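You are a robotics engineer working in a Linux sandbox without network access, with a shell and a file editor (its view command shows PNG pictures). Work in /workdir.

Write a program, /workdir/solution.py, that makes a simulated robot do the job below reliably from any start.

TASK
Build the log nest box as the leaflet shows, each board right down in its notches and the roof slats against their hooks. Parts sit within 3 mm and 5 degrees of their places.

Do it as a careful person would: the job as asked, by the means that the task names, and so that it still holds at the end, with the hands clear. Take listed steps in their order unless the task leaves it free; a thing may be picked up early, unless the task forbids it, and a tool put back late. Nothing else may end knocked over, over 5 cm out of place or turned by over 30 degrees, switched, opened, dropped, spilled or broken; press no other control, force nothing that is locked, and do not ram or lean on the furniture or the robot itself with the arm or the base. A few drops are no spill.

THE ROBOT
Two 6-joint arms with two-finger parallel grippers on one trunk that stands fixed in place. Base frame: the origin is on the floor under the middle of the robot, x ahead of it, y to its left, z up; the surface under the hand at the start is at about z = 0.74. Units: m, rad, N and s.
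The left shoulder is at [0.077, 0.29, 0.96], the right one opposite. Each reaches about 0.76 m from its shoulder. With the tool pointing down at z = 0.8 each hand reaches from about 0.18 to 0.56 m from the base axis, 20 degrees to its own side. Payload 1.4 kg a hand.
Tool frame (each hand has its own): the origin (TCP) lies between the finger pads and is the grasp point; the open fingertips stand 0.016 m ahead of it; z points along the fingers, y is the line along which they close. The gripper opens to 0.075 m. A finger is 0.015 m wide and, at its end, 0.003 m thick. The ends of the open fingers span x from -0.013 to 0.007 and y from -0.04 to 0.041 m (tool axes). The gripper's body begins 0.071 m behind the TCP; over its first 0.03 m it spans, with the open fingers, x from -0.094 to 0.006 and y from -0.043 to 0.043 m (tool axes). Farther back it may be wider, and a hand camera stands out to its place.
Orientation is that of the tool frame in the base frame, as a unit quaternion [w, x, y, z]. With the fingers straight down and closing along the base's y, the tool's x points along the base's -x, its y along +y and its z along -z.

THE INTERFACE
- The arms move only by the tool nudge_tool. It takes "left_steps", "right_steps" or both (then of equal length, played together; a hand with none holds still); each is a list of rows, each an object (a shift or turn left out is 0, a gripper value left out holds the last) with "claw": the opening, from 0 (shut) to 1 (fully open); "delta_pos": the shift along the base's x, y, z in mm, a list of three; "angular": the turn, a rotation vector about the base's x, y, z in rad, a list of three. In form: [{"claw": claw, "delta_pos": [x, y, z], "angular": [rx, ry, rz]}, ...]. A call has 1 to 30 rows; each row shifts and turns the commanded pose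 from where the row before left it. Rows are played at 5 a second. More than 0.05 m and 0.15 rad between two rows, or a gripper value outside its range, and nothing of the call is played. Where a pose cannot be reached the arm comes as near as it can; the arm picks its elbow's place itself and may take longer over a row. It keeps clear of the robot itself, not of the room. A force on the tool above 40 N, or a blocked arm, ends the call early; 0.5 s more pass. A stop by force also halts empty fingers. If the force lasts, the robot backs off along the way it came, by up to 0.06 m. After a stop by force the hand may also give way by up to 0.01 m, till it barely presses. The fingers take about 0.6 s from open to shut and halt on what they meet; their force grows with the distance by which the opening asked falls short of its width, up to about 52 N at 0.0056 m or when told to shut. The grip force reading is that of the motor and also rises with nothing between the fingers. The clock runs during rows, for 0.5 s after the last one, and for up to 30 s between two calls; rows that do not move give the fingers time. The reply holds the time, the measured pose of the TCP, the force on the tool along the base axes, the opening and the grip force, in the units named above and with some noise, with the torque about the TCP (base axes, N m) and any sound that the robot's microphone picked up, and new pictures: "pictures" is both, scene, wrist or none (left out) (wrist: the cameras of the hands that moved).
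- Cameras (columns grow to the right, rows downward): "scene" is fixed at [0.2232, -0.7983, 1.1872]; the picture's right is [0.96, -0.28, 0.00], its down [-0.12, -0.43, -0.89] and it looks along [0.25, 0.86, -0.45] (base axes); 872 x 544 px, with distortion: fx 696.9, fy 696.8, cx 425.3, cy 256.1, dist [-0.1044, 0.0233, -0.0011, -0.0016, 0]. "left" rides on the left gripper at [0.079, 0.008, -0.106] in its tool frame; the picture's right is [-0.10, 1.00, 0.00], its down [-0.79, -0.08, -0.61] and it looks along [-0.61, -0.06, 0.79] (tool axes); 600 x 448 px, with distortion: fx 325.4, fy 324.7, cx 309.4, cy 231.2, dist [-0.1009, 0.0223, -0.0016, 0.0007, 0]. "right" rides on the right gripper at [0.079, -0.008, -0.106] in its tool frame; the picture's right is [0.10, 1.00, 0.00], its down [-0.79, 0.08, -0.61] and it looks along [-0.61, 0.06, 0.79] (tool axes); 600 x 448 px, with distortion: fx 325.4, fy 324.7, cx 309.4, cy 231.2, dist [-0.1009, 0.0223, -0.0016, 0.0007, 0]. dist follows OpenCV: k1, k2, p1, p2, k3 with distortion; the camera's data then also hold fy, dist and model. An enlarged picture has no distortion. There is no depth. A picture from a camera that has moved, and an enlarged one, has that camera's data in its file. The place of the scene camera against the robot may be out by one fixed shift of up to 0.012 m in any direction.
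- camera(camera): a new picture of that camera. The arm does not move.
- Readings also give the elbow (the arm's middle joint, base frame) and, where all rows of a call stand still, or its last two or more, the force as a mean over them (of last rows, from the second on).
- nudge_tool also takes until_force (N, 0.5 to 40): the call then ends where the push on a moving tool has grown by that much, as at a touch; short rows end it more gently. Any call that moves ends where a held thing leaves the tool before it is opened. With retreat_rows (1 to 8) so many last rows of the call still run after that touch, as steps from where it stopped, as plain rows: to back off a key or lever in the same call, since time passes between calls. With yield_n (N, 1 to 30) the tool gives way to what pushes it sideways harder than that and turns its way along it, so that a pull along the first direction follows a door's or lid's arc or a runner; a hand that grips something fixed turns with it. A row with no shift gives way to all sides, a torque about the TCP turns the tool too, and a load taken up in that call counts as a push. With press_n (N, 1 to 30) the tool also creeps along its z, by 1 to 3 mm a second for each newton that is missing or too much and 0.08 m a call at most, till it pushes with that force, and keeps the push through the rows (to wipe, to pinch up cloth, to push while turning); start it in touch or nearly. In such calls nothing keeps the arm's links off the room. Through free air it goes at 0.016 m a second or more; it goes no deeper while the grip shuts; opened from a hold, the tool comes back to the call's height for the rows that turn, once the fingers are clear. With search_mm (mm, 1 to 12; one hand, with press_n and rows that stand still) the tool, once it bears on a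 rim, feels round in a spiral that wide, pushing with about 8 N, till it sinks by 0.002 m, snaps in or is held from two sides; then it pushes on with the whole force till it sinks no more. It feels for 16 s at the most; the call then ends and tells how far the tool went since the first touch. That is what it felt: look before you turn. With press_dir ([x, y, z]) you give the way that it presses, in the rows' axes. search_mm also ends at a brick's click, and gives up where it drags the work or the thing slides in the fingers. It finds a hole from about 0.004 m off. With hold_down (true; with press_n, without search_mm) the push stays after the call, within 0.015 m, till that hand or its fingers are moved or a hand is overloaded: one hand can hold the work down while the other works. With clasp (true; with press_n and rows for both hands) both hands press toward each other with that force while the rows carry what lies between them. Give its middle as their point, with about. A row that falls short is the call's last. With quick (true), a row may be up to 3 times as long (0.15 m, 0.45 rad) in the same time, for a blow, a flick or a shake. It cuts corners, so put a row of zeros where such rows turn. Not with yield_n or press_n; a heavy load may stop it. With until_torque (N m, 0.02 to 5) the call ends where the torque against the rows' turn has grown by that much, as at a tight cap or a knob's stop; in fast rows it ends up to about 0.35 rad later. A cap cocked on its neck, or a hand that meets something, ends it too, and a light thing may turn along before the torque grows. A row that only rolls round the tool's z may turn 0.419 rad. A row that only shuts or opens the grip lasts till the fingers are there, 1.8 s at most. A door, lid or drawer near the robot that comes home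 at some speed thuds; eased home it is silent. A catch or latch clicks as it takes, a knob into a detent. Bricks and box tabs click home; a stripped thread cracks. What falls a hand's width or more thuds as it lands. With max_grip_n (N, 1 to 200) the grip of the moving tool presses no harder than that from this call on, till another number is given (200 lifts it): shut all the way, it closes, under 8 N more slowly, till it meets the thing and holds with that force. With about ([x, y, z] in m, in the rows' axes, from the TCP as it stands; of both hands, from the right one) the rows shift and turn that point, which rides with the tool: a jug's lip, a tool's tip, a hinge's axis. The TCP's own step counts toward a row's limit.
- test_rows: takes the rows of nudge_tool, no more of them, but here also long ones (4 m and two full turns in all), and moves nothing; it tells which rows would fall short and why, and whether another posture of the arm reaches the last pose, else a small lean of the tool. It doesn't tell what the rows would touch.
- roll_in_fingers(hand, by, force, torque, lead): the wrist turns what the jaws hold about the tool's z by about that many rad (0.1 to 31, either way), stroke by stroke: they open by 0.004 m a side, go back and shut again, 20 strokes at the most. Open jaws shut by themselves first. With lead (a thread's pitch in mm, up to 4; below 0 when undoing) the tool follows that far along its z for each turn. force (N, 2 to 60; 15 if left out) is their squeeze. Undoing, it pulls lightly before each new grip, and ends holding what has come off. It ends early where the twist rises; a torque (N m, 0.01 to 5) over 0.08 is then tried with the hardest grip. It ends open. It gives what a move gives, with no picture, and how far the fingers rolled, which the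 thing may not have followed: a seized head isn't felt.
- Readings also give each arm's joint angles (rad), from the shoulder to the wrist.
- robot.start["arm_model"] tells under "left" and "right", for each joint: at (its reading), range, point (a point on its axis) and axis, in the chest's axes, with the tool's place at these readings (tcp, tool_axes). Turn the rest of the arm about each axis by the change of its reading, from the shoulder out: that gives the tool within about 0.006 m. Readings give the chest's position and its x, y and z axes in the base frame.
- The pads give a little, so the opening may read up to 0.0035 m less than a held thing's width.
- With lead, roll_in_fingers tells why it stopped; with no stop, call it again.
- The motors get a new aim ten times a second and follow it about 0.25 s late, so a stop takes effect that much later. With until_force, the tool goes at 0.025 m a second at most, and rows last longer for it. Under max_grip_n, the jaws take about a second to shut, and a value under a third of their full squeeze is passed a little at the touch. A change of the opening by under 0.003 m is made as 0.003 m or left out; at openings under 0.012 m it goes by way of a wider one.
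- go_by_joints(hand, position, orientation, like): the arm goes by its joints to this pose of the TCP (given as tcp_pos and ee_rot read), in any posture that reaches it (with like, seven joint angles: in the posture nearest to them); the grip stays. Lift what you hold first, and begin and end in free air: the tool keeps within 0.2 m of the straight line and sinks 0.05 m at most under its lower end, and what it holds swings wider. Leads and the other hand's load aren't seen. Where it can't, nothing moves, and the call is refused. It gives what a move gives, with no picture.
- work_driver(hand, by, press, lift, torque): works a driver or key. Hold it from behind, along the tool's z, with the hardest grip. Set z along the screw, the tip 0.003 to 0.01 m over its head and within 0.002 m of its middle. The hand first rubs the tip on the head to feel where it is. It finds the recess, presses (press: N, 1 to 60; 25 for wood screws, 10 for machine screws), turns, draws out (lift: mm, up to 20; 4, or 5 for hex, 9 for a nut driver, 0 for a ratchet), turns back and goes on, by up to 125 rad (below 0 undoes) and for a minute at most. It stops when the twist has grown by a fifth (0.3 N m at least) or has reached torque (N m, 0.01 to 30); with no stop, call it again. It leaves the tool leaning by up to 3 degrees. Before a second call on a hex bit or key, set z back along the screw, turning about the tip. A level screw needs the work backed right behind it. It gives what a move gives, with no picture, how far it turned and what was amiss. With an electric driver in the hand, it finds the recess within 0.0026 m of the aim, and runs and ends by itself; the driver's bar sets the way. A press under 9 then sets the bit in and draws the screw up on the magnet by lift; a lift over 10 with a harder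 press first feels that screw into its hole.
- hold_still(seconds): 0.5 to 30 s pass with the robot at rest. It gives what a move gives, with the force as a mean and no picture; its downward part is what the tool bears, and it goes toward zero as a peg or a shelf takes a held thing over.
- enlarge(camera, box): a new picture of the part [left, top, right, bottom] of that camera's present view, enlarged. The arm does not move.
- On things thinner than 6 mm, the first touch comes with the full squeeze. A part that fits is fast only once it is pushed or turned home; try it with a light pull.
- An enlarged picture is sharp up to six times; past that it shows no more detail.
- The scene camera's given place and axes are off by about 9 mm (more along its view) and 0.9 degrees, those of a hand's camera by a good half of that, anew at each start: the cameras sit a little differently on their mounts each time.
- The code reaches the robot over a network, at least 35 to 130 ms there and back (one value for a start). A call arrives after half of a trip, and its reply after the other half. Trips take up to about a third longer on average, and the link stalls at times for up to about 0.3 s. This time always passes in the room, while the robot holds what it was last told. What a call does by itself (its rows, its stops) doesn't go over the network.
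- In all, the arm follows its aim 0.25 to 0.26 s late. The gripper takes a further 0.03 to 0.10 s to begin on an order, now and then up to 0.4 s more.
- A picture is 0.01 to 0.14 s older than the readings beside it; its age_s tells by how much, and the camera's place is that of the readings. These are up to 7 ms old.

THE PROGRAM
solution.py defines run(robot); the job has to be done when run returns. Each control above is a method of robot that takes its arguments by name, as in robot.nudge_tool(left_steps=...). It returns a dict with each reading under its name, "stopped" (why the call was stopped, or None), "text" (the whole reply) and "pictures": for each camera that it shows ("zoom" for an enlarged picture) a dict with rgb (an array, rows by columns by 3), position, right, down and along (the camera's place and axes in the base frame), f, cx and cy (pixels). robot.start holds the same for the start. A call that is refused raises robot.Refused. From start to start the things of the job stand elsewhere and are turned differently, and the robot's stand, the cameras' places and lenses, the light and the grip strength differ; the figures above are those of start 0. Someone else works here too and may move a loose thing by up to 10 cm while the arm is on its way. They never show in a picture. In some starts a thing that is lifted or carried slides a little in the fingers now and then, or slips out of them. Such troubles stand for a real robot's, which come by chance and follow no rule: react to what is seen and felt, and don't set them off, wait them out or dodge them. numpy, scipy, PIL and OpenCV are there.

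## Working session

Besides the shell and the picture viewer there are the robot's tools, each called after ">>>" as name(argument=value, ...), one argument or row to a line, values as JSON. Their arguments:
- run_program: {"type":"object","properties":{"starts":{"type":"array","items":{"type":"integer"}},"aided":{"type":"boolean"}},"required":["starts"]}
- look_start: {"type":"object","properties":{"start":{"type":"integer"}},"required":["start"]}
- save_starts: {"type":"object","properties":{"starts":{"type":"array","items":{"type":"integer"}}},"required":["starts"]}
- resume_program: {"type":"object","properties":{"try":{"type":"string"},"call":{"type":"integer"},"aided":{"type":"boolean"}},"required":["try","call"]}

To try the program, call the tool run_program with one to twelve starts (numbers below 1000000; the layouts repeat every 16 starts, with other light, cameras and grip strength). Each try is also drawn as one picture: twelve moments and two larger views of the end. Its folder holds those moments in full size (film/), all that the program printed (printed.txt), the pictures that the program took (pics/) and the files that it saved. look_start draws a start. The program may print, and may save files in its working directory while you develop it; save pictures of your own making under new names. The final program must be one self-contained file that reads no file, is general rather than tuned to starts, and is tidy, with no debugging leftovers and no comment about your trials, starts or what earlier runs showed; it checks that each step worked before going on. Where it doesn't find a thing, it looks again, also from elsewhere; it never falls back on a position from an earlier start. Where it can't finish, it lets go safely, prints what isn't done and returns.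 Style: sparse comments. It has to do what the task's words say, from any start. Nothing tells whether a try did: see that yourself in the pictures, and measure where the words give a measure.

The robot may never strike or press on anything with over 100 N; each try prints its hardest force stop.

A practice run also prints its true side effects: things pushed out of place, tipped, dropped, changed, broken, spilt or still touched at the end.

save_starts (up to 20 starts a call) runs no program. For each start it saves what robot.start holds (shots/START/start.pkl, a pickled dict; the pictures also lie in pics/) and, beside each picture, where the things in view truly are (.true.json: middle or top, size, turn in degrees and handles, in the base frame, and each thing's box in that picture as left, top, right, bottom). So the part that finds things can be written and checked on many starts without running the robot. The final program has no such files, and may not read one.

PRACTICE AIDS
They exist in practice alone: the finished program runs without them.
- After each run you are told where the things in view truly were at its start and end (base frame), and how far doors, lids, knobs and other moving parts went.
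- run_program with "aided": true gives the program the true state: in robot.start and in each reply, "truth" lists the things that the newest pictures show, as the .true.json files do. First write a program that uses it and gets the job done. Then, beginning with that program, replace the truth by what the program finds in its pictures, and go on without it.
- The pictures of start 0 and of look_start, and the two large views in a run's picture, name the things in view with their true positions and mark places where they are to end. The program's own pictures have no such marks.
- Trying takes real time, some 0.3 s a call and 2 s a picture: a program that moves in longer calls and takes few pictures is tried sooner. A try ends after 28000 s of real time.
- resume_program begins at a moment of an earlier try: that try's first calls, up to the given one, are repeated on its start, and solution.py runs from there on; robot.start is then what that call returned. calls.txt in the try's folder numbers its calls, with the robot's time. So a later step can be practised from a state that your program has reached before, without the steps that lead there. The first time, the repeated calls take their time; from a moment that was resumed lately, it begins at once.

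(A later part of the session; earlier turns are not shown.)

```bash
cd /workdir && wc -l src/*.py && ls runs | tail -5 && ls keep && cat build.py
```

```text
  175 src/a_kin.py
  180 src/b_shapes.py
  310 src/c_vision.py
   66 src/d_belief.py
  180 src/e_arm.py
  269 src/f_bench.py
  264 src/g_plan.py
  498 src/h_build.py
 1942 total
027_start38
027_start41
027_start43
027_start46
027_start47
026_start35
026_start40
026_start41
026_start42
026_start43
026_start44
026_start45
026_start46
026_start47
027_start38
027_start41
027_start43
027_start46
027_start47
"""build.py [final | dev | EXPERIMENT.py] [RUN CALL to resume from]: joins src/*.py into solution.py"""
import glob,re,sys
mode=sys.argv[1] if len(sys.argv)>1 else 'dev'
s=''.join(open(f).read() for f in sorted(glob.glob('/workdir/src/[a-z]_*.py')))
if mode=='final':
    s=re.sub(r'(?m)^ *if DEBUG: .*\n','',s); assert 'DEBUG' not in s
else:
    if mode!='dev': s+='\n\n'+open(mode).read()
    if len(sys.argv)>2: s+='\nSTATE=(%s,%r)\n'%(sys.argv[3],open(f'/workdir/runs/{sys.argv[2]}/state_{sys.argv[3]}.txt').read())
    s+=open('/workdir/tmp/hooks.py').read()
compile(s,'solution.py','exec'); open('/workdir/solution.py','w').write(s); print(len(s.splitlines()),'lines')
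```

```bash
cd /workdir && cat src/a_kin.py src/b_shapes.py
```

```text
import collections
import contextlib
import functools
import itertools
import math

import cv2
import numpy as np
from scipy.linalg import block_diag
from scipy.optimize import linear_sum_assignment
from scipy.sparse.csgraph import shortest_path
from scipy.spatial import ConvexHull
from scipy.spatial.transform import Rotation

MM = 1e-3
DEG = math.pi / 180
X, Y, Z = np.eye(3)
MAT = 0.75
RANDOM = np.random.default_rng(0)


# ---------------------------------------------------------------- rigid motions

def pose(p=(0, 0, 0), R=np.eye(3)):
    T = np.zeros(np.shape(p)[:-1] + (4, 4))
    T[..., :3, :3], T[..., :3, 3], T[..., 3, 3] = R, p, 1
    return T


def shift(x=0.0, y=0.0, z=0.0):
    return pose((x, y, z))


def turn(vector):
    return pose(R=cv2.Rodrigues(np.asarray(vector, float))[0])


def inv(T):
    return pose(-T[:3, :3].T @ T[:3, 3], T[:3, :3].T)


def apply(T, points):
    return np.asarray(points) @ T[:3, :3].T + T[:3, 3]


def rotvec(R):
    return Rotation.from_matrix(R[:3, :3]).as_rotvec()


def nudged(T, d):
    """T shifted by d[:3] and turned about its own origin by d[3:], both in base axes."""
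    return pose(T[:3, 3] + d[:3], turn(d[3:])[:3, :3] @ T[:3, :3])


def difference(A, B):
    """The d for which nudged(B, d) is A."""
    return np.r_[A[:3, 3] - B[:3, 3], rotvec(A[:3, :3] @ B[:3, :3].T)]


def between(A, B, count):
    d = difference(B, A)
    return [nudged(A, d * k / count) for k in range(1, count + 1)]


def norm(v):
    return float(np.linalg.norm(v))


def wrap(angle):
    return (angle + math.pi) % (2 * math.pi) - math.pi


def heading(T):
    return math.atan2(T[1, 0], T[0, 0])


def level(x, y, z, yaw):
    return shift(x, y, z) @ turn(Z * yaw)


def sites_on_mat(xs, ys, degrees):
    x, y, yaw = np.reshape(np.meshgrid(xs, ys, degrees, indexing="ij"), (3, -1))
    return pose(np.c_[x, y, np.full(len(x), MAT)], Rotation.from_rotvec(np.outer(yaw * DEG, Z)).as_matrix())


def scatter(mm, degrees):
    """The covariance of a pose known to so many millimetres and degrees (one number or three each)."""
    return np.diag(np.r_[np.full(3, MM) * mm, np.full(3, DEG) * degrees] ** 2)


def carry(lever):
    """Turns a small motion of a body at one point into its motion at another."""
    C = np.eye(6)
    C[:3, 3:] = np.cross(lever, np.eye(3))
    return C


def spun(T):
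    return np.kron(np.eye(2), T[:3, :3])


DOWN = pose(R=np.diag([-1.0, 1.0, -1.0]))


# ---------------------------------------------------------------- arm kinematics

class Chain:
    """Forward and inverse kinematics of one arm, from the model that the robot reports."""
    JOINTS = [0, 1, 3, 4, 5, 6]

    def __init__(self, model, chest):
        at, point, axis, limits = (np.array(model[k], float)[self.JOINTS] for k in ("at", "point", "axis", "range"))
        axis /= np.linalg.norm(axis, axis=1, keepdims=True)
        self.low, self.high = limits.T
        self.point, self.axis = np.zeros((6, 3)), np.zeros((6, 3))
        T = pose(chest)
        for j in range(6):
            self.point[j], self.axis[j] = apply(T, point[j]), np.round(T[:3, :3] @ axis[j])
            T = T @ pose(point[j]) @ turn(-at[j] * axis[j]) @ pose(-point[j])
        self.twists = np.array([pose(np.cross(p, a), np.cross(np.eye(3), a)) for p, a in zip(self.point, self.axis)])
        self.twists[:, 3, 3] = 0
        self.tool = T @ pose(model["tcp"], np.array(model["tool_axes"]).T)
        self.tool[:3, :3] = np.round(self.tool[:3, :3])
        self.wrist = np.array([self.point[5, 0], *self.point[4, 1:]])
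        self.wrist_in_tool = apply(inv(self.tool), self.wrist)
        self.links = [(b - a)[[0, 2]] for a, b in zip(self.point[1:4], [*self.point[2:4], self.wrist])]

    def stages(self, q):
        q = np.asarray(q)[..., None, None]
        steps = np.eye(4) + np.sin(q) * self.twists + (1 - np.cos(q)) * (self.twists @ self.twists)
        return np.array(list(itertools.accumulate(np.moveaxis(steps, -3, 0), np.matmul)))

    def forward(self, q):
        """The tool's pose for any array of joint angles."""
        return self.stages(q)[-1] @ self.tool

    def frames(self, q):
        """The tool's pose, and a point and the axis of every joint."""
        stages = self.stages(q)
        points, axes = np.einsum("jab,kjb->kja", stages[:, :3, :3], [self.point, self.axis])
        return stages[-1] @ self.tool, points + stages[:, :3, 3], axes

    def solve(self, T):
        """Elbow-up joint angles for any array of tool poses, and the reach (m) that each leaves to spare."""
        R = T[..., :3, :3]
        w = T[..., :3, 3] + R @ self.wrist_in_tool - self.point[0]
        swing = np.arctan2(w[..., 1], w[..., 0])
        out = np.cos(swing)[..., None] * R[..., 0, :] + np.sin(swing)[..., None] * R[..., 1, :]
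        side = np.cos(swing)[..., None] * R[..., 1, :] - np.sin(swing)[..., None] * R[..., 0, :]
        sign = self.tool[1, 2]
        q5 = np.arccos(np.clip(side[..., 2] * sign, -1, 1))
        pitch = np.arctan2(out[..., 2], R[..., 2, 2]) % (2 * math.pi)
        q6 = np.arctan2(side[..., 0], side[..., 1]) * self.axis[5, 1] * sign
        (a, b, c), tilt = [norm(v) for v in self.links], [math.atan2(*v) for v in self.links]
        r = np.hypot(w[..., 0], w[..., 1]) - (self.point[1, 0] - self.point[0, 0]) - c * np.sin(pitch + tilt[2])
        h = w[..., 2] - (self.point[1, 2] - self.point[0, 2]) - c * np.cos(pitch + tilt[2])
        bend = np.arccos(np.clip((r * r + h * h - a * a - b * b) / (2 * a * b), -1, 1))
        q2 = np.arctan2(r, h) - np.arctan2(b * np.sin(bend), a + b * np.cos(bend)) - tilt[0]
        q3 = bend + tilt[0] - tilt[1]
        q = np.stack([swing * self.axis[0, 2], q2, q3, pitch - q2 - q3, q5, q6], -1)
        return q, a + b - np.hypot(r, h)

    def inverse(self, T):
        return self.solve(T)[0]

    def forearm(self, T):
        """Points along the forearm, from the elbow to the wrist, for an array of tool poses."""
        q = self.inverse(T)
        points = [self.point[1] - self.point[0]]
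        for (out, up), angle in zip(self.links, np.cumsum(q[..., 1:4], -1).T):
            c, s = np.cos(angle), np.sin(angle)
            points.append(points[-1] + np.stack([out * c + up * s, 0 * c, up * c - out * s], -1))
        points = np.concatenate([np.linspace(points[1], points[2], 6), points[3][None]])
        swing = q[..., 0] * self.axis[0, 2]
        return self.point[0] + np.stack([points[..., 0] * np.cos(swing), points[..., 0] * np.sin(swing), points[..., 2]], -1)


# ---------------------------------------------------------------- shapes of the parts and the hand (mm)

SHADE = np.array([[1 / 3, 1, 0], [1 / 3, -1, 1], [1 / 3, 0, -1]])


class Shape:
    """A union of convex pieces, the edges that a camera can see on it, and the ways in which it can lie.

    Its shades are ranges of log brightness, red over green and green over blue, all against the mat's.
    """

    def __init__(self, name, shades, pieces, edges=(), rests=(), count=1):
        self.name, self.count, self.shades = name, count, np.array(shades).T
        self.tone = np.r_[self.shades[1, 0] - 0.3, self.shades.mean(0)[1:]] @ np.linalg.inv(SHADE)
        self.edges = np.array(edges, float).reshape(-1, 2, 3) * MM
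        hulls = [np.unique(np.round(ConvexHull(np.array(p, float) * MM).equations, 7), axis=0) for p in pieces]
        most = max(len(h) for h in hulls)
        self.planes = np.array([np.vstack([h] + [h[:1]] * (most - len(h))) for h in hulls])
        self.pieces = [np.array(p, float) * MM for p in pieces]
        self.corners = np.unique(np.vstack(self.pieces), axis=0)
        self.low, self.high = self.corners.min(0), self.corners.max(0)
        self.twins = np.array([np.eye(4), turn(Z * math.pi)])
        rolls = [turn(X * a * DEG) for a in rests]
        self.rests = [shift(z=-apply(R, self.corners)[:, 2].min()) @ R for R in rolls]

    def skin(self):
        """Points all over the shape, about 12 mm apart."""
        lines = [np.linspace(a, b, int(norm(b - a) / 0.004) + 2)
                 for piece in self.pieces for a, b in itertools.combinations(piece, 2)]
        points = np.vstack([self.corners] + lines)
        first = np.unique(np.floor(points / 0.012), axis=0, return_index=True)[1]
        return points[np.union1d(first, np.arange(len(self.corners)))]

    def core(self):
        return np.vstack([p.mean(0) + k * (p - p.mean(0)) for p in self.pieces for k in (0.2, 0.45, 0.7)])

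    def like(self, tone):
        shade = tone @ SHADE
        return np.all((shade > self.shades[0]) & (shade < self.shades[1]), -1)

    def distance(self, points):
        """A lower bound of each point's distance from the shape; negative inside."""
        return (self.planes[..., :3] @ points.T + self.planes[..., 3:]).max(1).min(0)


def extrude(profile, axis, a, b):
    return [np.insert(np.array(p, float), axis, w) for w in (a, b) for p in profile]


def outline(profile, axis, a, b):
    v, n = extrude(profile, axis, a, b), len(profile)
    return [(v[k + i], v[k + (i + 1) % n]) for k in (0, n) for i in range(n)] + [(v[i], v[n + i]) for i in range(n)]


def rect(u0, u1, v0, v1):
    return [(u0, v0), (u1, v0), (u1, v1), (u0, v1)]


def mirrored(half):
    return half + [(-u, v) for u, v in reversed(half)]


def notch(z, inward, depth=10):
    """The profile of one notch in an edge at height z, from the middle of the board outward."""
    return [(44, z), (45.5, z + 1.5 * inward), (45.5, z + depth * inward),
            (58.5, z + depth * inward), (58.5, z + 1.5 * inward), (60, z)]


def log_pieces(z0, z1, web0, web1, y):
    spans = [(-45.5, 45.5, z0, z1), (58.5, 72, z0, z1), (-72, -58.5, z0, z1), (-72, 72, web0, web1)]
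    return [extrude(rect(*s), 1, y - 6, y + 6) for s in spans]


def make_board():
    h = 19.8
    profile = mirrored(notch(-h, 1) + [(72, -h), (72, h)] + notch(h, -1)[::-1])
    pieces = log_pieces(-h, h, 10 - h, h - 10, 0)
    board = Shape("wall board", ((-0.8, 0.9), (0.125, 0.48), (0.06, 0.24)), pieces, outline(profile, 1, -6, 6), (0, 90), 10)
    board.twins = np.vstack([board.twins, board.twins @ turn(X * math.pi)])
    return board


def make_floor():
    plate, sill = rect(-81.7, 81.7, -81.7, 81.7), mirrored([(72, 15), (72, 35)] + notch(35, -1)[::-1])
    pieces, edges = [extrude(plate, 2, 0, 15)], outline(plate, 2, 0, 15)
    for y in (-52, 52):
        pieces += log_pieces(15, 35, 15, 25, y)
        edges += outline(sill, 1, y - 6, y + 6)
    return Shape("floor", ((-0.6, 0.7), (0.23, 0.41), (0.13, 0.27)), pieces, edges, (0,))


def make_gable():
    hook = [(72, 8), (74.2, 8), (80.5, 20.5), (76.6, 23.4), (72, 17)]
    profile = mirrored(notch(0, 1) + [(72, 0)] + hook + [(6.5, 62.8), (6.5, 52.8)])
    halves = [[(6.5, 10), (72, 10), (72, 17), (6.5, 62.8)], hook, rect(58.5, 72, 0, 10)]
    flats = halves + [[(-u, v) for u, v in p] for p in halves] + [rect(-45.5, 45.5, 0, 10), rect(-6.5, 6.5, 10, 52.8)]
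    pieces, shades = [extrude(p, 1, -6, 6) for p in flats], ((-0.3, 1.1), (0.03, 0.26), (-0.16, 0.09))
    return Shape("gable", shades, pieces, outline(profile, 1, -6, 6), (0, 90), 2)


def make_slat():
    plate, batten = rect(-76, 76, -19, 19), rect(-43.5, 43.5, -11, 11)
    pieces = [extrude(plate, 2, 0, 9.4), extrude(batten, 2, -4, 0)]
    return Shape("roof slat", ((-0.8, 0.6), (-0.33, -0.015), (0.035, 0.27)), pieces, outline(plate, 2, 0, 9.4), (0, 180), 4)


def make_ridge():
    cap, keel = [(-21, 24.6), (21, 24.6), (21, 33.2), (0, 40.6), (-21, 33.2)], mirrored(notch(0, 1, 8) + [(72, 0), (72, 24.6)])
    pieces = [extrude(cap, 0, -78, 78)] + log_pieces(0, 24.6, 8, 24.6, 0)
    edges = outline(cap, 0, -78, 78) + outline(keel, 1, -6, 6)
    return Shape("ridge", ((-1.0, 0.35), (0.2, 0.39), (0.01, 0.125)), pieces, edges, (0, 58.6, 160.6))


@functools.lru_cache(None)
def make_hand(gap):
    """The gripper in its tool frame, open by gap. A finger's sections are (z, back, inner face, outer face)."""
    sections = [(16, -3.8, 0, 2.6), (9, -11.1, 0, 3.9), (-11, -28.6, 0.7, 7.4), (-48, -62.1, 3.2, 22.8), (-62, -72, 3.5, 25)]
    pieces, edges = [], []
    for side in (-1, 1):
        rings = [[(x, side * (gap / 2 + y), z) for x, y in rect(back, 6.7, inner, outer)]
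                 for z, back, inner, outer in sections]
        pieces += [a + b for a, b in zip(rings, rings[1:])]
        edges += [(a[k], b[k]) for a, b in zip(rings, rings[1:4]) for k in range(3)] + [rings[0][1:3]]
    wide = max(gap / 2 + 25, 45)
    pieces += [extrude(rect(-94, 6.7, -wide, wide), 2, -100, -62), extrude(rect(-85, 0, -40, 40), 2, -210, -100),
               extrude(rect(52, 108, -30, 30), 2, -145, -92)]
    return Shape("hand", ((-0.9, -0.1), (0.08, 0.16), (-0.12, -0.04)), pieces, edges)


def make_solid(name, *boxes):
    return Shape(name, make_hand(75).shades.T, [extrude(rect(*box[:4]), 2, *box[4:]) for box in boxes])


LIMB = make_solid("limb", (-38, 38, -38, 38, -38, 38))
TRUNK = make_solid("trunk", (-200, 160, -480, 480, 600, 868), (0, 118, 240, 360, 868, 1000), (0, 118, -360, -240, 868, 1000))
BOARD, FLOOR, GABLE, SLAT, RIDGE = KIT = make_board(), make_floor(), make_gable(), make_slat(), make_ridge()


class Body:
    """A shape at a pose, perhaps riding on a parent."""

    def __init__(self, shape, T, parent=None):
        self.shape, self.T, self.parent = shape, T, parent
        self.trust, self.doubts, self.fitted, self.buried = 0.0, 0, False, False
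        self.local = inv(parent.T) @ T if parent else T

    def levers(self):
        return spun(self.parent.T) if self.parent else np.eye(6)

    def correct(self, d):
        self.local = nudged(self.local, d)

    def refresh(self):
        self.T = self.parent.T @ self.local if self.parent else self.local


def clearance(shape, poses, bodies):
    """For each pose of a shape, how far it stays from the bodies (0.03 m at most)."""
    poses = np.asarray(poses)
    room = np.full(len(poses), 0.03)
    reach = np.linalg.norm(shape.corners, axis=1).max() + 0.03
    for body in bodies:
        box, local = body.shape, inv(body.T) @ poses
        close = np.flatnonzero(np.maximum(box.low - local[:, :3, 3], local[:, :3, 3] - box.high).max(1) < reach)
        points = shape.skin @ local[close, :3, :3].transpose(0, 2, 1) + local[close, None, :3, 3]
        near = np.nonzero(np.all((points > box.low - 0.03) & (points < box.high + 0.03), 2))
        np.minimum.at(room, close[near[0]], box.distance(points[near]))
    return room


def overlap(a, b):
    """Whether two bodies take up the same room."""
    if norm(a.T[:3, 3] - b.T[:3, 3]) > 0.2:
        return False
    inside = [np.mean(q.shape.distance(apply(inv(q.T) @ p.T, p.shape.core)) < 0) for p, q in ((a, b), (b, a))]
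    return max(inside) > 0.08
```

```bash
cd /workdir && cat src/c_vision.py
```

```text
# ---------------------------------------------------------------- pictures and edge fitting

def camera_pose(picture):
    u, _, v = np.linalg.svd(np.array([picture["right"], picture["down"], picture["along"]]).T)
    return pose(picture["position"], u @ v)


class View:
    """An undistorted picture from a camera, with the hand that stands in its way."""

    def __init__(self, picture, camera, hand=None):
        self.rgb, self.camera, self.hand = picture["rgb"], camera, hand
        self.f, self.centre = picture["f"], np.array([picture["cx"], picture["cy"]])
        self.size = np.array(self.rgb.shape[1::-1])
        self.tone = np.log(cv2.GaussianBlur(self.rgb.astype(np.float32), (0, 0), 0.8) + 20)
        self.grid = np.mgrid[3:self.size[0]:6, 3:self.size[1]:6].reshape(2, -1).T.astype(float)

    def balance(self, mat, weight):
        """Makes the tones relative to the mat's shade. Refines that shade from this picture and returns it."""
        shades, rays = self.lookup(self.grid[None])[0] @ SHADE, self.rays(self.grid)
        hand, spots = cast(self.eye, rays, self.riders)[1] == 0, self.ground(rays)
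        if mat is None:
            mat = np.r_[4.7, np.median(shades[hand], 0)[1:] - self.hand.shades.mean(0)[1:]]
        shades, found = shades[~hand & (np.abs(spots[:, :2] - [0.4, 0]) < [0.2, 0.4]).all(1)], mat
        for window in (0.05, 0.035) if weight else (0.07, 0.045, 0.035):
            alike = shades[np.all(np.abs(shades - found) < [0.7, window, window], 1)]
            found = np.median(alike, 0) if len(alike) > 60 else found
        mat = np.r_[found[0], (mat[1:] * weight + found[1:] * (len(alike) + 1)) / (weight + len(alike) + 1)]
        self.tone -= (mat @ np.linalg.inv(SHADE)).astype(np.float32)
        return mat, weight + len(alike)

    @property
    def eye(self):
        return self.camera.T[:3, 3]

    @property
    def riders(self):
        return [Body(self.hand, self.camera.T @ inv(self.camera.local))] if self.hand else []

    def project(self, points):
        c = (points - self.eye) @ self.camera.T[:3, :3]
        return c[..., :2] / np.maximum(c[..., 2:], 1e-3) * self.f + self.centre, c[..., 2]

    def rays(self, pixels):
        c = np.concatenate([(pixels - self.centre) / self.f, np.ones(pixels.shape[:-1] + (1,))], -1)
        return c @ self.camera.T[:3, :3].T

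    def ground(self, rays, height=MAT):
        return self.eye + rays * (height - self.eye[2]) / np.minimum(rays[..., 2:], -1e-3)

    def inside(self, pixels, margin=2):
        return np.all((pixels >= margin) & (pixels <= self.size - 1 - margin), -1)

    def frames(self, shape, T):
        return self.inside(self.project(apply(T, shape.corners))[0], -4).all()

    def lookup(self, pixels):
        p = pixels.astype(np.float32)
        return cv2.remap(self.tone, p[..., 0], p[..., 1], cv2.INTER_LINEAR, borderMode=cv2.BORDER_REPLICATE)

    def patches(self):
        """For each kind of part, a half-size map of where its shades are near."""
        return {s: cv2.dilate(s.like(self.tone[::2, ::2]).astype(np.uint8), np.ones((3, 3))) for s in KIT}

    def halved(self, points):
        at = (self.project(points)[0].clip(-9, 9999) * 0.5 + 0.25).astype(np.int32).clip(0, self.size // 2 - 1)
        return at[..., 1], at[..., 0]

    def edge_maps(self):
        """Half-size maps of edges in brightness and in hue, one for each of twelve directions."""
        small = cv2.resize(self.tone, None, fx=0.5, fy=0.5, interpolation=cv2.INTER_AREA)
        small, maps = cv2.GaussianBlur(small, (0, 0), 0.5), []
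        for plane in (small.mean(2), 2 * (small[..., 0] - small[..., 1])):
            gx, gy = (cv2.Sobel(plane, cv2.CV_32F, *d, scale=0.125) for d in ((1, 0), (0, 1)))
            size = np.hypot(gx, gy) + 1e-6
            for a in np.arange(12) * 30 * DEG:
                facing = np.clip((gx * math.cos(a) + gy * math.sin(a)) / size, 0, 1) ** 6
                maps.append(cv2.GaussianBlur(facing * size / (size + 0.06), (0, 0), 0.8))
        maps = np.array(maps)
        maps[:, [0, -1]] = maps[:, :, [0, -1]] = 0
        return maps

    def segments(self):
        """Straight edges in the picture, longest first."""
        planes = self.tone.mean(2) * 95 + 150, (self.tone[..., 0] - self.tone[..., 1]) * 200 + 100
        found = [cv2.createLineSegmentDetector().detect(p.clip(0, 255).astype(np.uint8))[0] for p in planes]
        ends = np.vstack([np.zeros((0, 1, 4))] + [f for f in found if f is not None]).reshape(-1, 2, 2)
        length = np.linalg.norm(ends[:, 1] - ends[:, 0], axis=1)
        order = np.argsort(-length)
        return ends[order[length[order] > 22]]


def cast(origin, rays, bodies):
    """For each ray: the depth of the first hit, the body's index (or -1) and the face's normal."""
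    depth, index, normal = np.full(len(rays), np.inf), np.full(len(rays), -1), np.tile(Z, (len(rays), 1))
    for k, body in enumerate(bodies):
        shape, R = body.shape, body.T[:3, :3]
        o, d = (origin - body.T[:3, 3]) @ R, rays @ R + 1e-12
        a, b = (shape.low - o) / d, (shape.high - o) / d
        near, far = np.minimum(a, b).max(1), np.maximum(a, b).min(1)
        some = np.flatnonzero((near < far) & (far > 0) & (near < depth))
        if not len(some):
            continue
        slope = (d[some] @ shape.planes[..., :3].reshape(-1, 3).T).reshape(len(some), *shape.planes.shape[:2]) + 1e-15
        t = -(shape.planes[..., :3] @ o + shape.planes[..., 3]) / slope
        entry = np.where(slope < 0, t, -np.inf)
        first = entry.max(2)
        first[(first > np.where(slope > 0, t, np.inf).min(2)) | (first < 0)] = np.inf
        piece, rows = first.argmin(1), np.arange(len(some))
        hit = first[rows, piece] < depth[some]
        face = entry[rows, piece].argmax(1)
        depth[some[hit]], index[some[hit]] = first[rows, piece][hit], k
        normal[some[hit]] = shape.planes[piece[hit], face[hit], :3] @ R.T
    return depth, index, normal


def expected_tone(index, normal, bodies):
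    tones = np.array([b.shape.tone for b in bodies] + [np.zeros(3)])[index]
    return tones + np.log(0.65 + 0.35 * np.clip(normal[:, 2:], -0.5, 1))


class Edges:
    """Points on the edges of some bodies that one view should show, each with the contrast to expect."""

    def __init__(self, view, targets, others=(), spacing=6.0):
        riders = view.riders
        bodies = targets + [b for b in others if b not in targets] + riders
        self.view, self.targets = view, targets
        owner, local, tangent = [], [], []
        for k, body in enumerate(targets):
            ends = body.shape.edges
            px, depth = view.project(apply(body.T, ends))
            counts = np.minimum(np.linalg.norm(px[:, 1] - px[:, 0], axis=1) / spacing + 0.4, 70).astype(int)
            counts[depth.min(1) < 0.01] = 0
            which = np.repeat(np.arange(len(ends)), counts)
            along = (np.arange(len(which)) - np.repeat(np.cumsum(counts) - counts, counts) + 0.5) / counts[which]
            step = ends[which, 1] - ends[which, 0]
            owner.append(np.full(len(which), k))
            local.append(ends[which, 0] + along[:, None] * step)
            tangent.append(step / np.linalg.norm(step, axis=1, keepdims=True) @ body.T[:3, :3].T)
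        self.owner, self.local, tangent = np.concatenate(owner), np.vstack(local), np.vstack(tangent)
        points = self.points()
        px, depth = view.project(points)
        along = view.project(points + tangent * 1e-4)[0] - px
        self.normal = along[:, ::-1] * [1, -1] / (np.linalg.norm(along, axis=1, keepdims=True) + 1e-12)
        keep = view.inside(px, 4)
        keep[keep] = cast(view.eye, view.rays(px[keep]), bodies)[0] > depth[keep] - 0.6 * MM
        self.keep(keep)
        px, n = px[keep], keep.sum()
        offsets = np.array([-3.0, -0.6, 0.6, 3.0])[:, None, None]
        _, index, facing = cast(view.eye, view.rays(px + offsets * self.normal).reshape(-1, 3), bodies)
        tone, index = expected_tone(index, facing, bodies).reshape(4, n, 3), index.reshape(4, n)
        self.contrast = tone[2] - tone[1]
        self.open = (index[1] < 0) != (index[2] < 0)
        clutter = np.maximum(np.linalg.norm(tone[0] - tone[1], axis=1), np.linalg.norm(tone[3] - tone[2], axis=1))
        size = np.linalg.norm(self.contrast, axis=1)
        racked = points[keep, 2] < MAT + 0.009
        self.weight = np.clip(size / 0.5, 0, 1) * np.where(clutter > 0.15, 0.4, 1.0) * np.where(racked, 0.3, 1.0)
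        self.keep((size > 0.1) & np.all(index < len(bodies) - len(riders), 0))

    def keep(self, mask):
        for name in ("owner", "local", "normal", "contrast", "open", "weight"):
            if hasattr(self, name):
                setattr(self, name, getattr(self, name)[mask])

    def points(self):
        T = np.array([b.T for b in self.targets])[self.owner]
        return np.einsum("nij,nj->ni", T[:, :3, :3], self.local) + T[:, :3, 3]

    def match(self, reach):
        """Finds up to three candidate places for each point along its normal, with their strengths."""
        self.found = self.strength = np.zeros((0, 3))
        if not len(self.owner):
            return
        px = self.view.project(self.points())[0]
        offsets = np.arange(-reach - 1, reach + 1.01, 0.5)
        line = px[:, None] + offsets[None, :, None] * self.normal[:, None]
        side = 1.5 * (self.normal[:, ::-1] * [1, -1])[:, None]
        colour = np.exp(sum(self.view.lookup(line + k * side) for k in (-1, 0, 1)) / 3)
        slope = (colour[:, 4:] - colour[:, :-4]) / colour.mean(1, keepdims=True)
        unit = self.contrast / np.linalg.norm(self.contrast, axis=1, keepdims=True)
        unsigned = np.where(self.open, 0.6, 0.15)[:, None] * np.linalg.norm(slope, axis=2)
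        s = np.maximum(np.einsum("nkc,nc->nk", slope, unit), unsigned)
        peak = np.where((s[:, 1:-1] > s[:, :-2]) & (s[:, 1:-1] >= s[:, 2:]), s[:, 1:-1], 0)
        best = np.argsort(-peak, axis=1)[:, :3]
        a, b, c = (np.take_along_axis(s, best + k, 1) for k in range(3))
        fine = np.clip(0.5 * (a - c) / np.minimum(a - 2 * b + c, -1e-9), -0.5, 0.5)
        self.found = np.sum(px * self.normal, 1)[:, None] + offsets[best + 3] + 0.5 * fine
        strength = np.take_along_axis(peak, best, 1)
        self.strength = np.clip((strength - 0.03) / 0.12, 0, 1) * np.sqrt(strength / (strength[:, :1] + 1e-9))

    def residuals(self, scale):
        """The miss in pixels of the likeliest candidate of each point, and how much to believe it."""
        miss = self.found - np.sum(self.view.project(self.points())[0] * self.normal, 1)[:, None]
        belief = self.strength / (1 + (miss / scale) ** 2) ** 2
        pick = belief.argmax(1)[:, None]
        return np.take_along_axis(miss, pick, 1)[:, 0], np.take_along_axis(belief, pick, 1)[:, 0]

    def gradients(self):
        """The points, and how each one's pixel moves along its normal as it moves in the room."""
        points, R = self.points(), self.view.camera.T[:3, :3]
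        c = (points - self.view.eye) @ R
        g = np.c_[self.normal, -np.sum(self.normal * c[:, :2], 1) / c[:, 2]] * self.view.f / c[:, 2:]
        return points, g @ R.T

    def scores(self, points):
        """For each row of trial places (one for every point), how much like these edges the picture is there."""
        parts = np.c_[self.contrast.mean(1), 2 * (self.contrast[:, 0] - self.contrast[:, 1])]
        channel = np.abs(parts).argmax(1)
        toward = self.normal * np.sign(parts[np.arange(len(parts)), channel])[:, None]
        direction, at = np.round(np.arctan2(toward[:, 1], toward[:, 0]) / (30 * DEG)).astype(int), self.view.halved(points)
        same, opposite = (self.view.edge_maps[(channel * 12 + (direction + k) % 12, *at)] for k in (0, 6))
        return np.maximum(same, 0.6 * self.open * opposite) @ self.weight / (self.weight.sum() + 3)

    def tally(self):
        """For each body: how much edge should show, and how much of it does."""
        self.match(3)
        n = len(self.targets)
        return np.bincount(self.owner, self.weight, n), np.bincount(self.owner, self.residuals(1.5)[1] * self.weight, n)

    def agreement(self):
        """The share of the edges that shows: of all, and of those that fix the first body along its length."""
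        self.match(3)
        belief, slope = self.residuals(1.5)[1], self.gradients()[1]
        lengthwise = self.weight * (np.abs(slope @ self.targets[0].T[:3, 0]) > 0.25 * np.linalg.norm(slope, axis=1))
        return belief @ self.weight / (self.weight.sum() + 3), belief @ lengthwise / (lengthwise.sum() + 1)


GL = 1.0


def solve(view, bodies, others, means, covariance, stages=((8, 3.0), (4, 1.5), (3, 1.0))):
    """Moves the camera and the bodies to fit the picture, given their joint prior. Returns the new covariance."""
    things, information = [view.camera] + bodies, np.linalg.inv(covariance)
    for reach, scale in stages:
        edges = Edges(view, bodies, others)
        edges.match(reach)
        rows = np.arange(len(edges.owner))
        # Bright faces look a little wider than they are; that must not pass for nearness.
        glare = np.eye(len(bodies))[edges.owner] * np.sign(edges.contrast.sum(1, keepdims=True))
        for step in range(5):
            miss, belief = edges.residuals(scale * max(1.0, 2.0 - 0.5 * step))
            points, slope = edges.gradients()
            origins = np.array([b.T[:3, 3] for b in bodies])[edges.owner]
            J = np.zeros((len(rows), len(things), 6))
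            J[:, 0] = -np.c_[slope, np.cross(points - view.eye, slope)]
            J[rows, edges.owner + 1] = np.c_[slope, np.cross(points - origins, slope)]
            J, w = J.reshape(len(rows), 6 * len(things)), belief * edges.weight / (1.5 * scale) ** 2
            J -= glare @ ((glare.T * w) @ J / (np.abs(glare.T) @ w + GL)[:, None])
            H = information + J.T @ (J * w[:, None])
            pull = information @ np.concatenate([difference(T, t.T) for T, t in zip(means, things)])
            for thing, d in zip(things, np.linalg.solve(H, pull + J.T @ (miss * w)).reshape(-1, 6)):
                thing.T = nudged(thing.T, d)
    return np.linalg.inv(H)


def likeliest_motion(edges, T, covariance, samples=3000):
    """Tries motions of all the edges about T, drawn from a covariance, and returns the best as a transform."""
    edges.keep(np.arange(len(edges.owner)) % (len(edges.owner) // 160 + 1) == 0)
    levers, random = edges.points() - T[:3, 3], np.random.default_rng(0)
    root, best = np.linalg.cholesky(covariance), np.zeros((1, 6))
    for width in (1.3, 0.4, 0.15):
        z = np.vstack([best, best[np.arange(samples) % len(best)] + width * random.standard_normal((samples, 6))])
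        d = z @ root.T
        moved = levers @ Rotation.from_rotvec(d[:, 3:]).as_matrix().transpose(0, 2, 1) + d[:, None, :3] + T[:3, 3]
        best = z[np.argsort(0.002 * (z * z).sum(1) - edges.scores(moved))[:10]]
    return nudged(T, root @ best[0]) @ inv(T)


def resting_guesses(view, segment, shape, rest, height):
    """Poses of a resting shape that lay one of its long upper edges on a straight edge in the picture."""
    rays = view.rays(segment)
    n = np.cross(*rays)
    ends = apply(shift(z=height) @ rest, shape.edges)
    long = np.linalg.norm(ends[:, 1] - ends[:, 0], axis=1) > 0.07
    upper = ends[:, :, 2].max(1) > height + 0.011
    seen = set()
    for a, b in ends[long & upper]:
        u, middle = b - a, (a + b) / 2
        ray = rays.mean(0)
        on = view.eye + ray * (middle[2] - view.eye[2]) / ray[2]
        ratio = -n[2] * u[2] / (norm(n[:2]) * norm(u[:2]) + 1e-12)
        if abs(ratio) > 1 or ray[2] > -0.15:
            continue
        for sign in (1, -1):
            yaw = math.atan2(n[1], n[0]) - math.atan2(u[1], u[0]) + sign * math.acos(ratio)
            T = turn(Z * yaw)
            T = pose(on - apply(T, middle)) @ T @ shift(z=height) @ rest
            key = tuple(np.round(np.r_[T[:3, 3], np.sort(apply(T, shape.corners)[:, 0])[:8]], 4))
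            if key not in seen:
                seen.add(key)
                yield T, np.cross(n, Z) / norm(n[:2])


def purity(view, bodies, others):
    """The share of what should show of some bodies that has their shades."""
    corners = view.project(np.vstack([apply(b.T, b.shape.corners) for b in bodies]))[0].clip(0, view.size - 1)
    pixels = np.stack(np.meshgrid(*np.linspace(corners.min(0), corners.max(0), 28).T), -1).reshape(-1, 2)
    rays, tones = view.rays(pixels), view.lookup(pixels[None])[0]
    depth, index, _ = cast(view.eye, rays, bodies + [b for b in others if b not in bodies] + view.riders)
    low, alike, weight = view.eye[2] + rays[:, 2] * depth.clip(0, 9) < MAT + 0.01, 5e-6, 1e-5
    for k, body in enumerate(bodies):
        shown = (index == k) * np.where(low & (body.shape is not SLAT and body.T[2, 2] > 0.9), 0.01, 1)
        alike, weight = alike + shown @ body.shape.like(tones), weight + shown.sum()
    return alike / weight
```

```bash
cd /workdir && cat src/d_belief.py src/e_arm.py
```

```text
# ---------------------------------------------------------------- what is known, and how well

class Belief:
    """A Kalman filter over the arms' errors and the poses of cameras and parts. Parents come before their riders."""

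    def __init__(self):
        self.sizes, self.P = {}, np.zeros((0, 0))

    def block(self, thing):
        start = sum(self.sizes[t] for t in itertools.takewhile(lambda t: t is not thing, self.sizes))
        return slice(start, start + self.sizes[thing])

    def add(self, thing, covariance):
        self.sizes[thing], self.P = len(covariance), block_diag(self.P, covariance)
        return thing

    def drop(self, thing):
        block = self.block(thing)
        self.P = np.delete(np.delete(self.P, block, 0), block, 1)
        del self.sizes[thing]

    def blur(self, thing, covariance, keep=1.0):
        block = self.block(thing)
        self.P[block] *= np.reshape(keep, (-1, 1))
        self.P[:, block] *= keep
        self.P[block, block] += covariance

    def refresh(self):
        for thing in self.sizes:
            thing.refresh()

    def spread(self, thing):
        """How unsure a body's place on its parent is (m)."""
        return math.sqrt(np.diag(self.P)[self.block(thing)][:3].sum())

    def jacobian(self, thing):
        J = np.zeros((6, len(self.P)))
        J[:, self.block(thing)] = thing.levers()
        return J + carry(thing.T[:3, 3] - thing.parent.T[:3, 3]) @ self.jacobian(thing.parent) if thing.parent else J

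    def between(self, thing, other):
        """The covariance of one thing's pose as seen from another."""
        J = self.jacobian(thing) - carry(thing.T[:3, 3] - other.T[:3, 3]) @ self.jacobian(other)
        return J @ self.P @ J.T

    def prior(self, things):
        """The things' joint prior, as poses, covariance and the gain that leads back to the state."""
        found = [t.T for t in things]
        self.refresh()
        means, J = [t.T for t in things], np.vstack([self.jacobian(t) for t in things])
        for thing, T in zip(things, found):
            thing.T = T
        S = J @ self.P @ J.T
        return means, S, np.linalg.solve(S, J @ self.P).T

    def absorb(self, things, covariance):
        """Takes in the poses that the things have been fitted to, and their covariance."""
        means, S, gain = self.prior(things)
        step = gain @ np.concatenate([difference(t.T, T) for t, T in zip(things, means)])
        self.P -= gain @ (S - covariance) @ gain.T
        self.P = (self.P + self.P.T) / 2
        for thing in self.sizes:
            thing.correct(step[self.block(thing)])
        self.refresh()


# ---------------------------------------------------------------- one arm

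class Slipped(Exception):
    """A step did not go as planned; the scene has to be looked at again."""


class Arm:
    """Moves one hand to true poses. Its errors: joint offsets, sag per N m, backlash, the base's place, and the rest."""
    OFFSET, SAG, LASH, BASE, REST = slice(0, 6), slice(6, 12), slice(12, 18), slice(18, 24), slice(24, 30)
    USUAL = 1e-3 * np.ravel([[0, 0, 0, 55, 0, 0], [0, 0.8, 1, 12, 4, 0], [-2, 0, 0, 0, -1, 0], [15, 0, -2, 0, -7, 0], [0] * 6])
    SPREAD = 1e-3 * np.ravel([[20, 15, 15, 35, 50, 50], [0, 1, 1.5, 6, 5, 0], [1.5, 0, 0, 0, 1, 1], [7, 7, 6, 6, 6, 0],
                              [1.2, 1.2, 1.2, 5, 5, 5]])
    parent = None

    def __init__(self, robot, side, belief):
        start = robot.start
        self.robot, self.side, self.belief = robot, side, belief
        self.sign = 1 if side == "left" else -1
        self.chain = Chain(start["arm_model"][side], start["chest position"])
        self.errors, self.lash, self.trim = self.USUAL.copy(), np.zeros(6), np.zeros(6)
        self.held, self.width, self.mat, self.setbacks = None, 0.0, (None, 0), []
        self.read = self.command = self.reading(start)
        self.q, self.gap, self.T = self.chain.inverse(self.read), start[side + "_finger_gap"], self.truly(self.read)
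        self.mount = inv(self.read) @ camera_pose(start["pictures"][side])
        belief.add(self, np.diag(self.SPREAD ** 2))
        loose = spun(self.mount) @ scatter((3, 3, 7), 0.35) @ spun(self.mount).T
        self.camera = belief.add(Body(None, self.T @ self.mount, self), loose)
        first = View(start["pictures"][side], self.camera)
        self.lens = first.f, first.centre, first.size

    def reading(self, reply):
        return pose(reply[self.side + "_tcp_pos"], Rotation.from_quat(np.roll(reply[self.side + "_ee_rot"], -1)).as_matrix())

    def load(self, q):
        """Roughly the torque that gravity puts on each joint."""
        T, points, axes = self.chain.frames(q)
        places = np.array([points[1:3].mean(0), points[2:4].mean(0), points[4], apply(T, [-0.04, 0, -0.12])])
        weights = np.outer([13.0, 9.0, 4.5, 10.0], -Z)
        return np.array([np.cross(places[k:] - p, weights[k:]).sum(0) @ a for k, p, a in zip((0, 0, 1, 2, 3, 3), points, axes)])

    def bent(self, q):
        return q + self.errors[self.OFFSET] + self.errors[self.SAG] * self.load(q) + self.errors[self.LASH] * self.lash

    def truly(self, read):
        q = self.chain.inverse(read)
        T = nudged(read, difference(self.chain.forward(self.bent(q)), self.chain.forward(q)))
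        return nudged(T, carry(T[:3, 3] - self.chain.point[0]) @ self.errors[self.BASE] + self.errors[self.REST])

    def aim(self, T):
        """What the readings say when the tool is truly at T."""
        read = T
        for _ in range(3):
            read = nudged(read, difference(T, self.truly(read)))
        return read

    def joints_for(self, T):
        """Roughly the joint readings at any array of true poses, and the reach that each leaves to spare."""
        q, reach = self.chain.solve(pose(-self.errors[self.BASE][:3]) @ T)
        return q - self.bent(self.q) + self.q, reach

    def poses_for(self, q):
        return pose(self.errors[self.BASE][:3]) @ self.chain.forward(q + self.bent(self.q) - self.q)

    def slack(self, T, spare=0.012):
        """How far true poses stay from the joints' ends, from the shoulder, and from a straight elbow."""
        q, reach = self.joints_for(T)
        out = np.linalg.norm((T @ np.r_[self.chain.wrist_in_tool, 1])[..., :2] - self.chain.point[0, :2], axis=-1)
        return np.min([reach - spare, out - 0.17, 0.2 * np.minimum(q - self.chain.low, self.chain.high - q).min(-1)], 0)

    def reluctance(self, T):
        """A cost for tool poses like those at which something has gone wrong before."""
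        gaps = [np.linalg.norm((T - bad)[..., :3, :] * [4, 4, 4, 70], axis=(-2, -1)) for bad in self.setbacks]
        return sum(5 * np.exp(-gap ** 2 / 2) for gap in gaps)

    @property
    def hand(self):
        return Body(make_hand(round(self.gap / MM)), self.T)

    def bodies(self, T):
        """The hand and the forearm with the tool at T."""
        return [Body(self.hand.shape, T)] + [Body(LIMB, pose(p)) for p in self.chain.forearm(T[None])[:, 0]]

    def levers(self):
        T, points, axes = self.chain.frames(self.bent(self.q))
        J = np.c_[np.cross(axes, T[:3, 3] - points), axes].T
        return np.c_[J, J * self.load(self.q), J * self.lash, carry(T[:3, 3] - points[0]), np.eye(6)]

    def correct(self, d):
        self.errors += d

    def refresh(self):
        self.T = self.truly(self.read)

    def sense(self, read):
        """Takes a new reading; the part of the error that no joint explains fades with the way gone."""
        d, q = difference(read, self.read), self.chain.inverse(read)
        keep = np.ones(30)
        keep[self.REST] = math.exp(-norm(d[:3]) / 0.2 - norm(d[3:]))
        self.errors *= keep
        self.belief.blur(self, np.diag(self.SPREAD ** 2 * (1 - keep ** 2)), keep)
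        self.lash = np.clip(self.lash + (q - self.q) / 0.004, -1, 1)
        self.read, self.q = read, q
        self.belief.refresh()

    def flex(self, mm, degrees):
        """Allows for bending that the readings don't show."""
        self.belief.blur(self, block_diag(np.zeros((24, 24)), scatter(mm, degrees)))

    def view(self, spot=None):
        """A new picture of all that the camera sees, or of what is around a spot."""
        f, centre, size = self.lens
        box = np.array([[0, 0], size])
        if spot is not None:
            ray = apply(inv(self.camera.T), spot)
            half = min(0.125 * f / ray[2], size[1] / 2)
            box = np.clip(centre + f * ray[:2] / ray[2], half, size - half) + [[-half], [half]]
        picture = self.robot.enlarge(camera=self.side, box=box.astype(int).ravel().tolist())["pictures"]["zoom"]
        self.sense(camera_pose(picture) @ inv(self.mount))
        view = View(picture, self.camera, self.hand.shape)
        self.mat = view.balance(*self.mat)
        return view

    def play(self, poses, gap=None, **options):
        """Runs through commanded poses, a row each. Returns why it stopped early, if it did."""
        for first in range(0, len(poses), 30):
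            rows, command = [], self.command
            for T in poses[first:first + 30]:
                d, command = difference(T, command), T
                rows.append({"delta_pos": (d[:3] / MM).tolist(), "angular": d[3:].tolist()})
                if gap is not None:
                    rows[-1]["claw"] = min(gap / 0.075, 1.0)
            reply = self.robot.nudge_tool(**{self.side + "_steps": rows}, **options)
            self.command, self.gap = command, reply[self.side + "_finger_gap"]
            self.sense(self.reading(reply))
            stopped = reply["stopped"] or ("out of reach" if "out of reach" in reply["text"] else None)
            if stopped:
                self.command = self.read
                return stopped
        return None

    def rows(self, joints, step):
        """Commanded poses along straight legs in joint space, easing in and out of the whole way."""
        joints = np.array(joints)
        fine = np.vstack([np.linspace(a, b, 8, endpoint=False) for a, b in zip(joints, joints[1:])] + [joints[-1]])
        poses = self.chain.forward(fine)
        moves = np.array([difference(b, a) for a, b in zip(poses, poses[1:])])
        way = np.cumsum(np.maximum(np.linalg.norm(moves[:, :3], axis=1) / step, np.linalg.norm(moves[:, 3:], axis=1) / 0.13))
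        count = int(way[-1] + 1.7)
        sizes = np.minimum(1.0, 0.55 * (1 + np.minimum(np.arange(count), np.arange(count)[::-1])))
        sizes = sizes if sizes.sum() >= way[-1] else np.r_[sizes[:1], 1.0, sizes[1:]]
        marks = np.cumsum(sizes) / sizes.sum() * way[-1]
        return self.chain.forward(np.transpose([np.interp(marks, np.r_[0, way], column) for column in fine.T]))

    def move(self, *stations, step=0.04, gap=None):
        """Goes through true poses by the joints."""
        self.trim = np.zeros(6)
        joints = [self.chain.inverse(T) for T in [self.command] + [self.aim(T) for T in stations]]
        return self.play(self.rows(np.clip(joints, self.chain.low + 0.01, self.chain.high - 0.01), step), gap)

    def glide(self, *stations, step=0.012, gap=None, **options):
        """Goes through true poses in straight lines."""
        poses = [self.command]
        for T in stations:
            goal = nudged(self.aim(T), self.trim)
            d = difference(goal, poses[-1])
            poses += between(poses[-1], goal, 1 + int(max(norm(d[:3]), 0.25 * norm(d[3:])) / step))
        return self.play(poses[1:], gap, **options)

    def miss(self, T):
        d = difference(T, self.T)
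        return norm(d[:3] * [1, 1, 0.4]) + 0.04 * norm(d[3:])

    def allow_for_lag(self, gain, axes=(1, 1, 0, 1, 1, 1)):
        """Lets later glides make up for how far the joints' friction now keeps the tool from its command."""
        self.trim = np.clip(gain * difference(self.command, self.read) * axes, -0.004, 0.004)

    def grip(self, gap, **options):
        return self.play([self.command], gap, **options)
```

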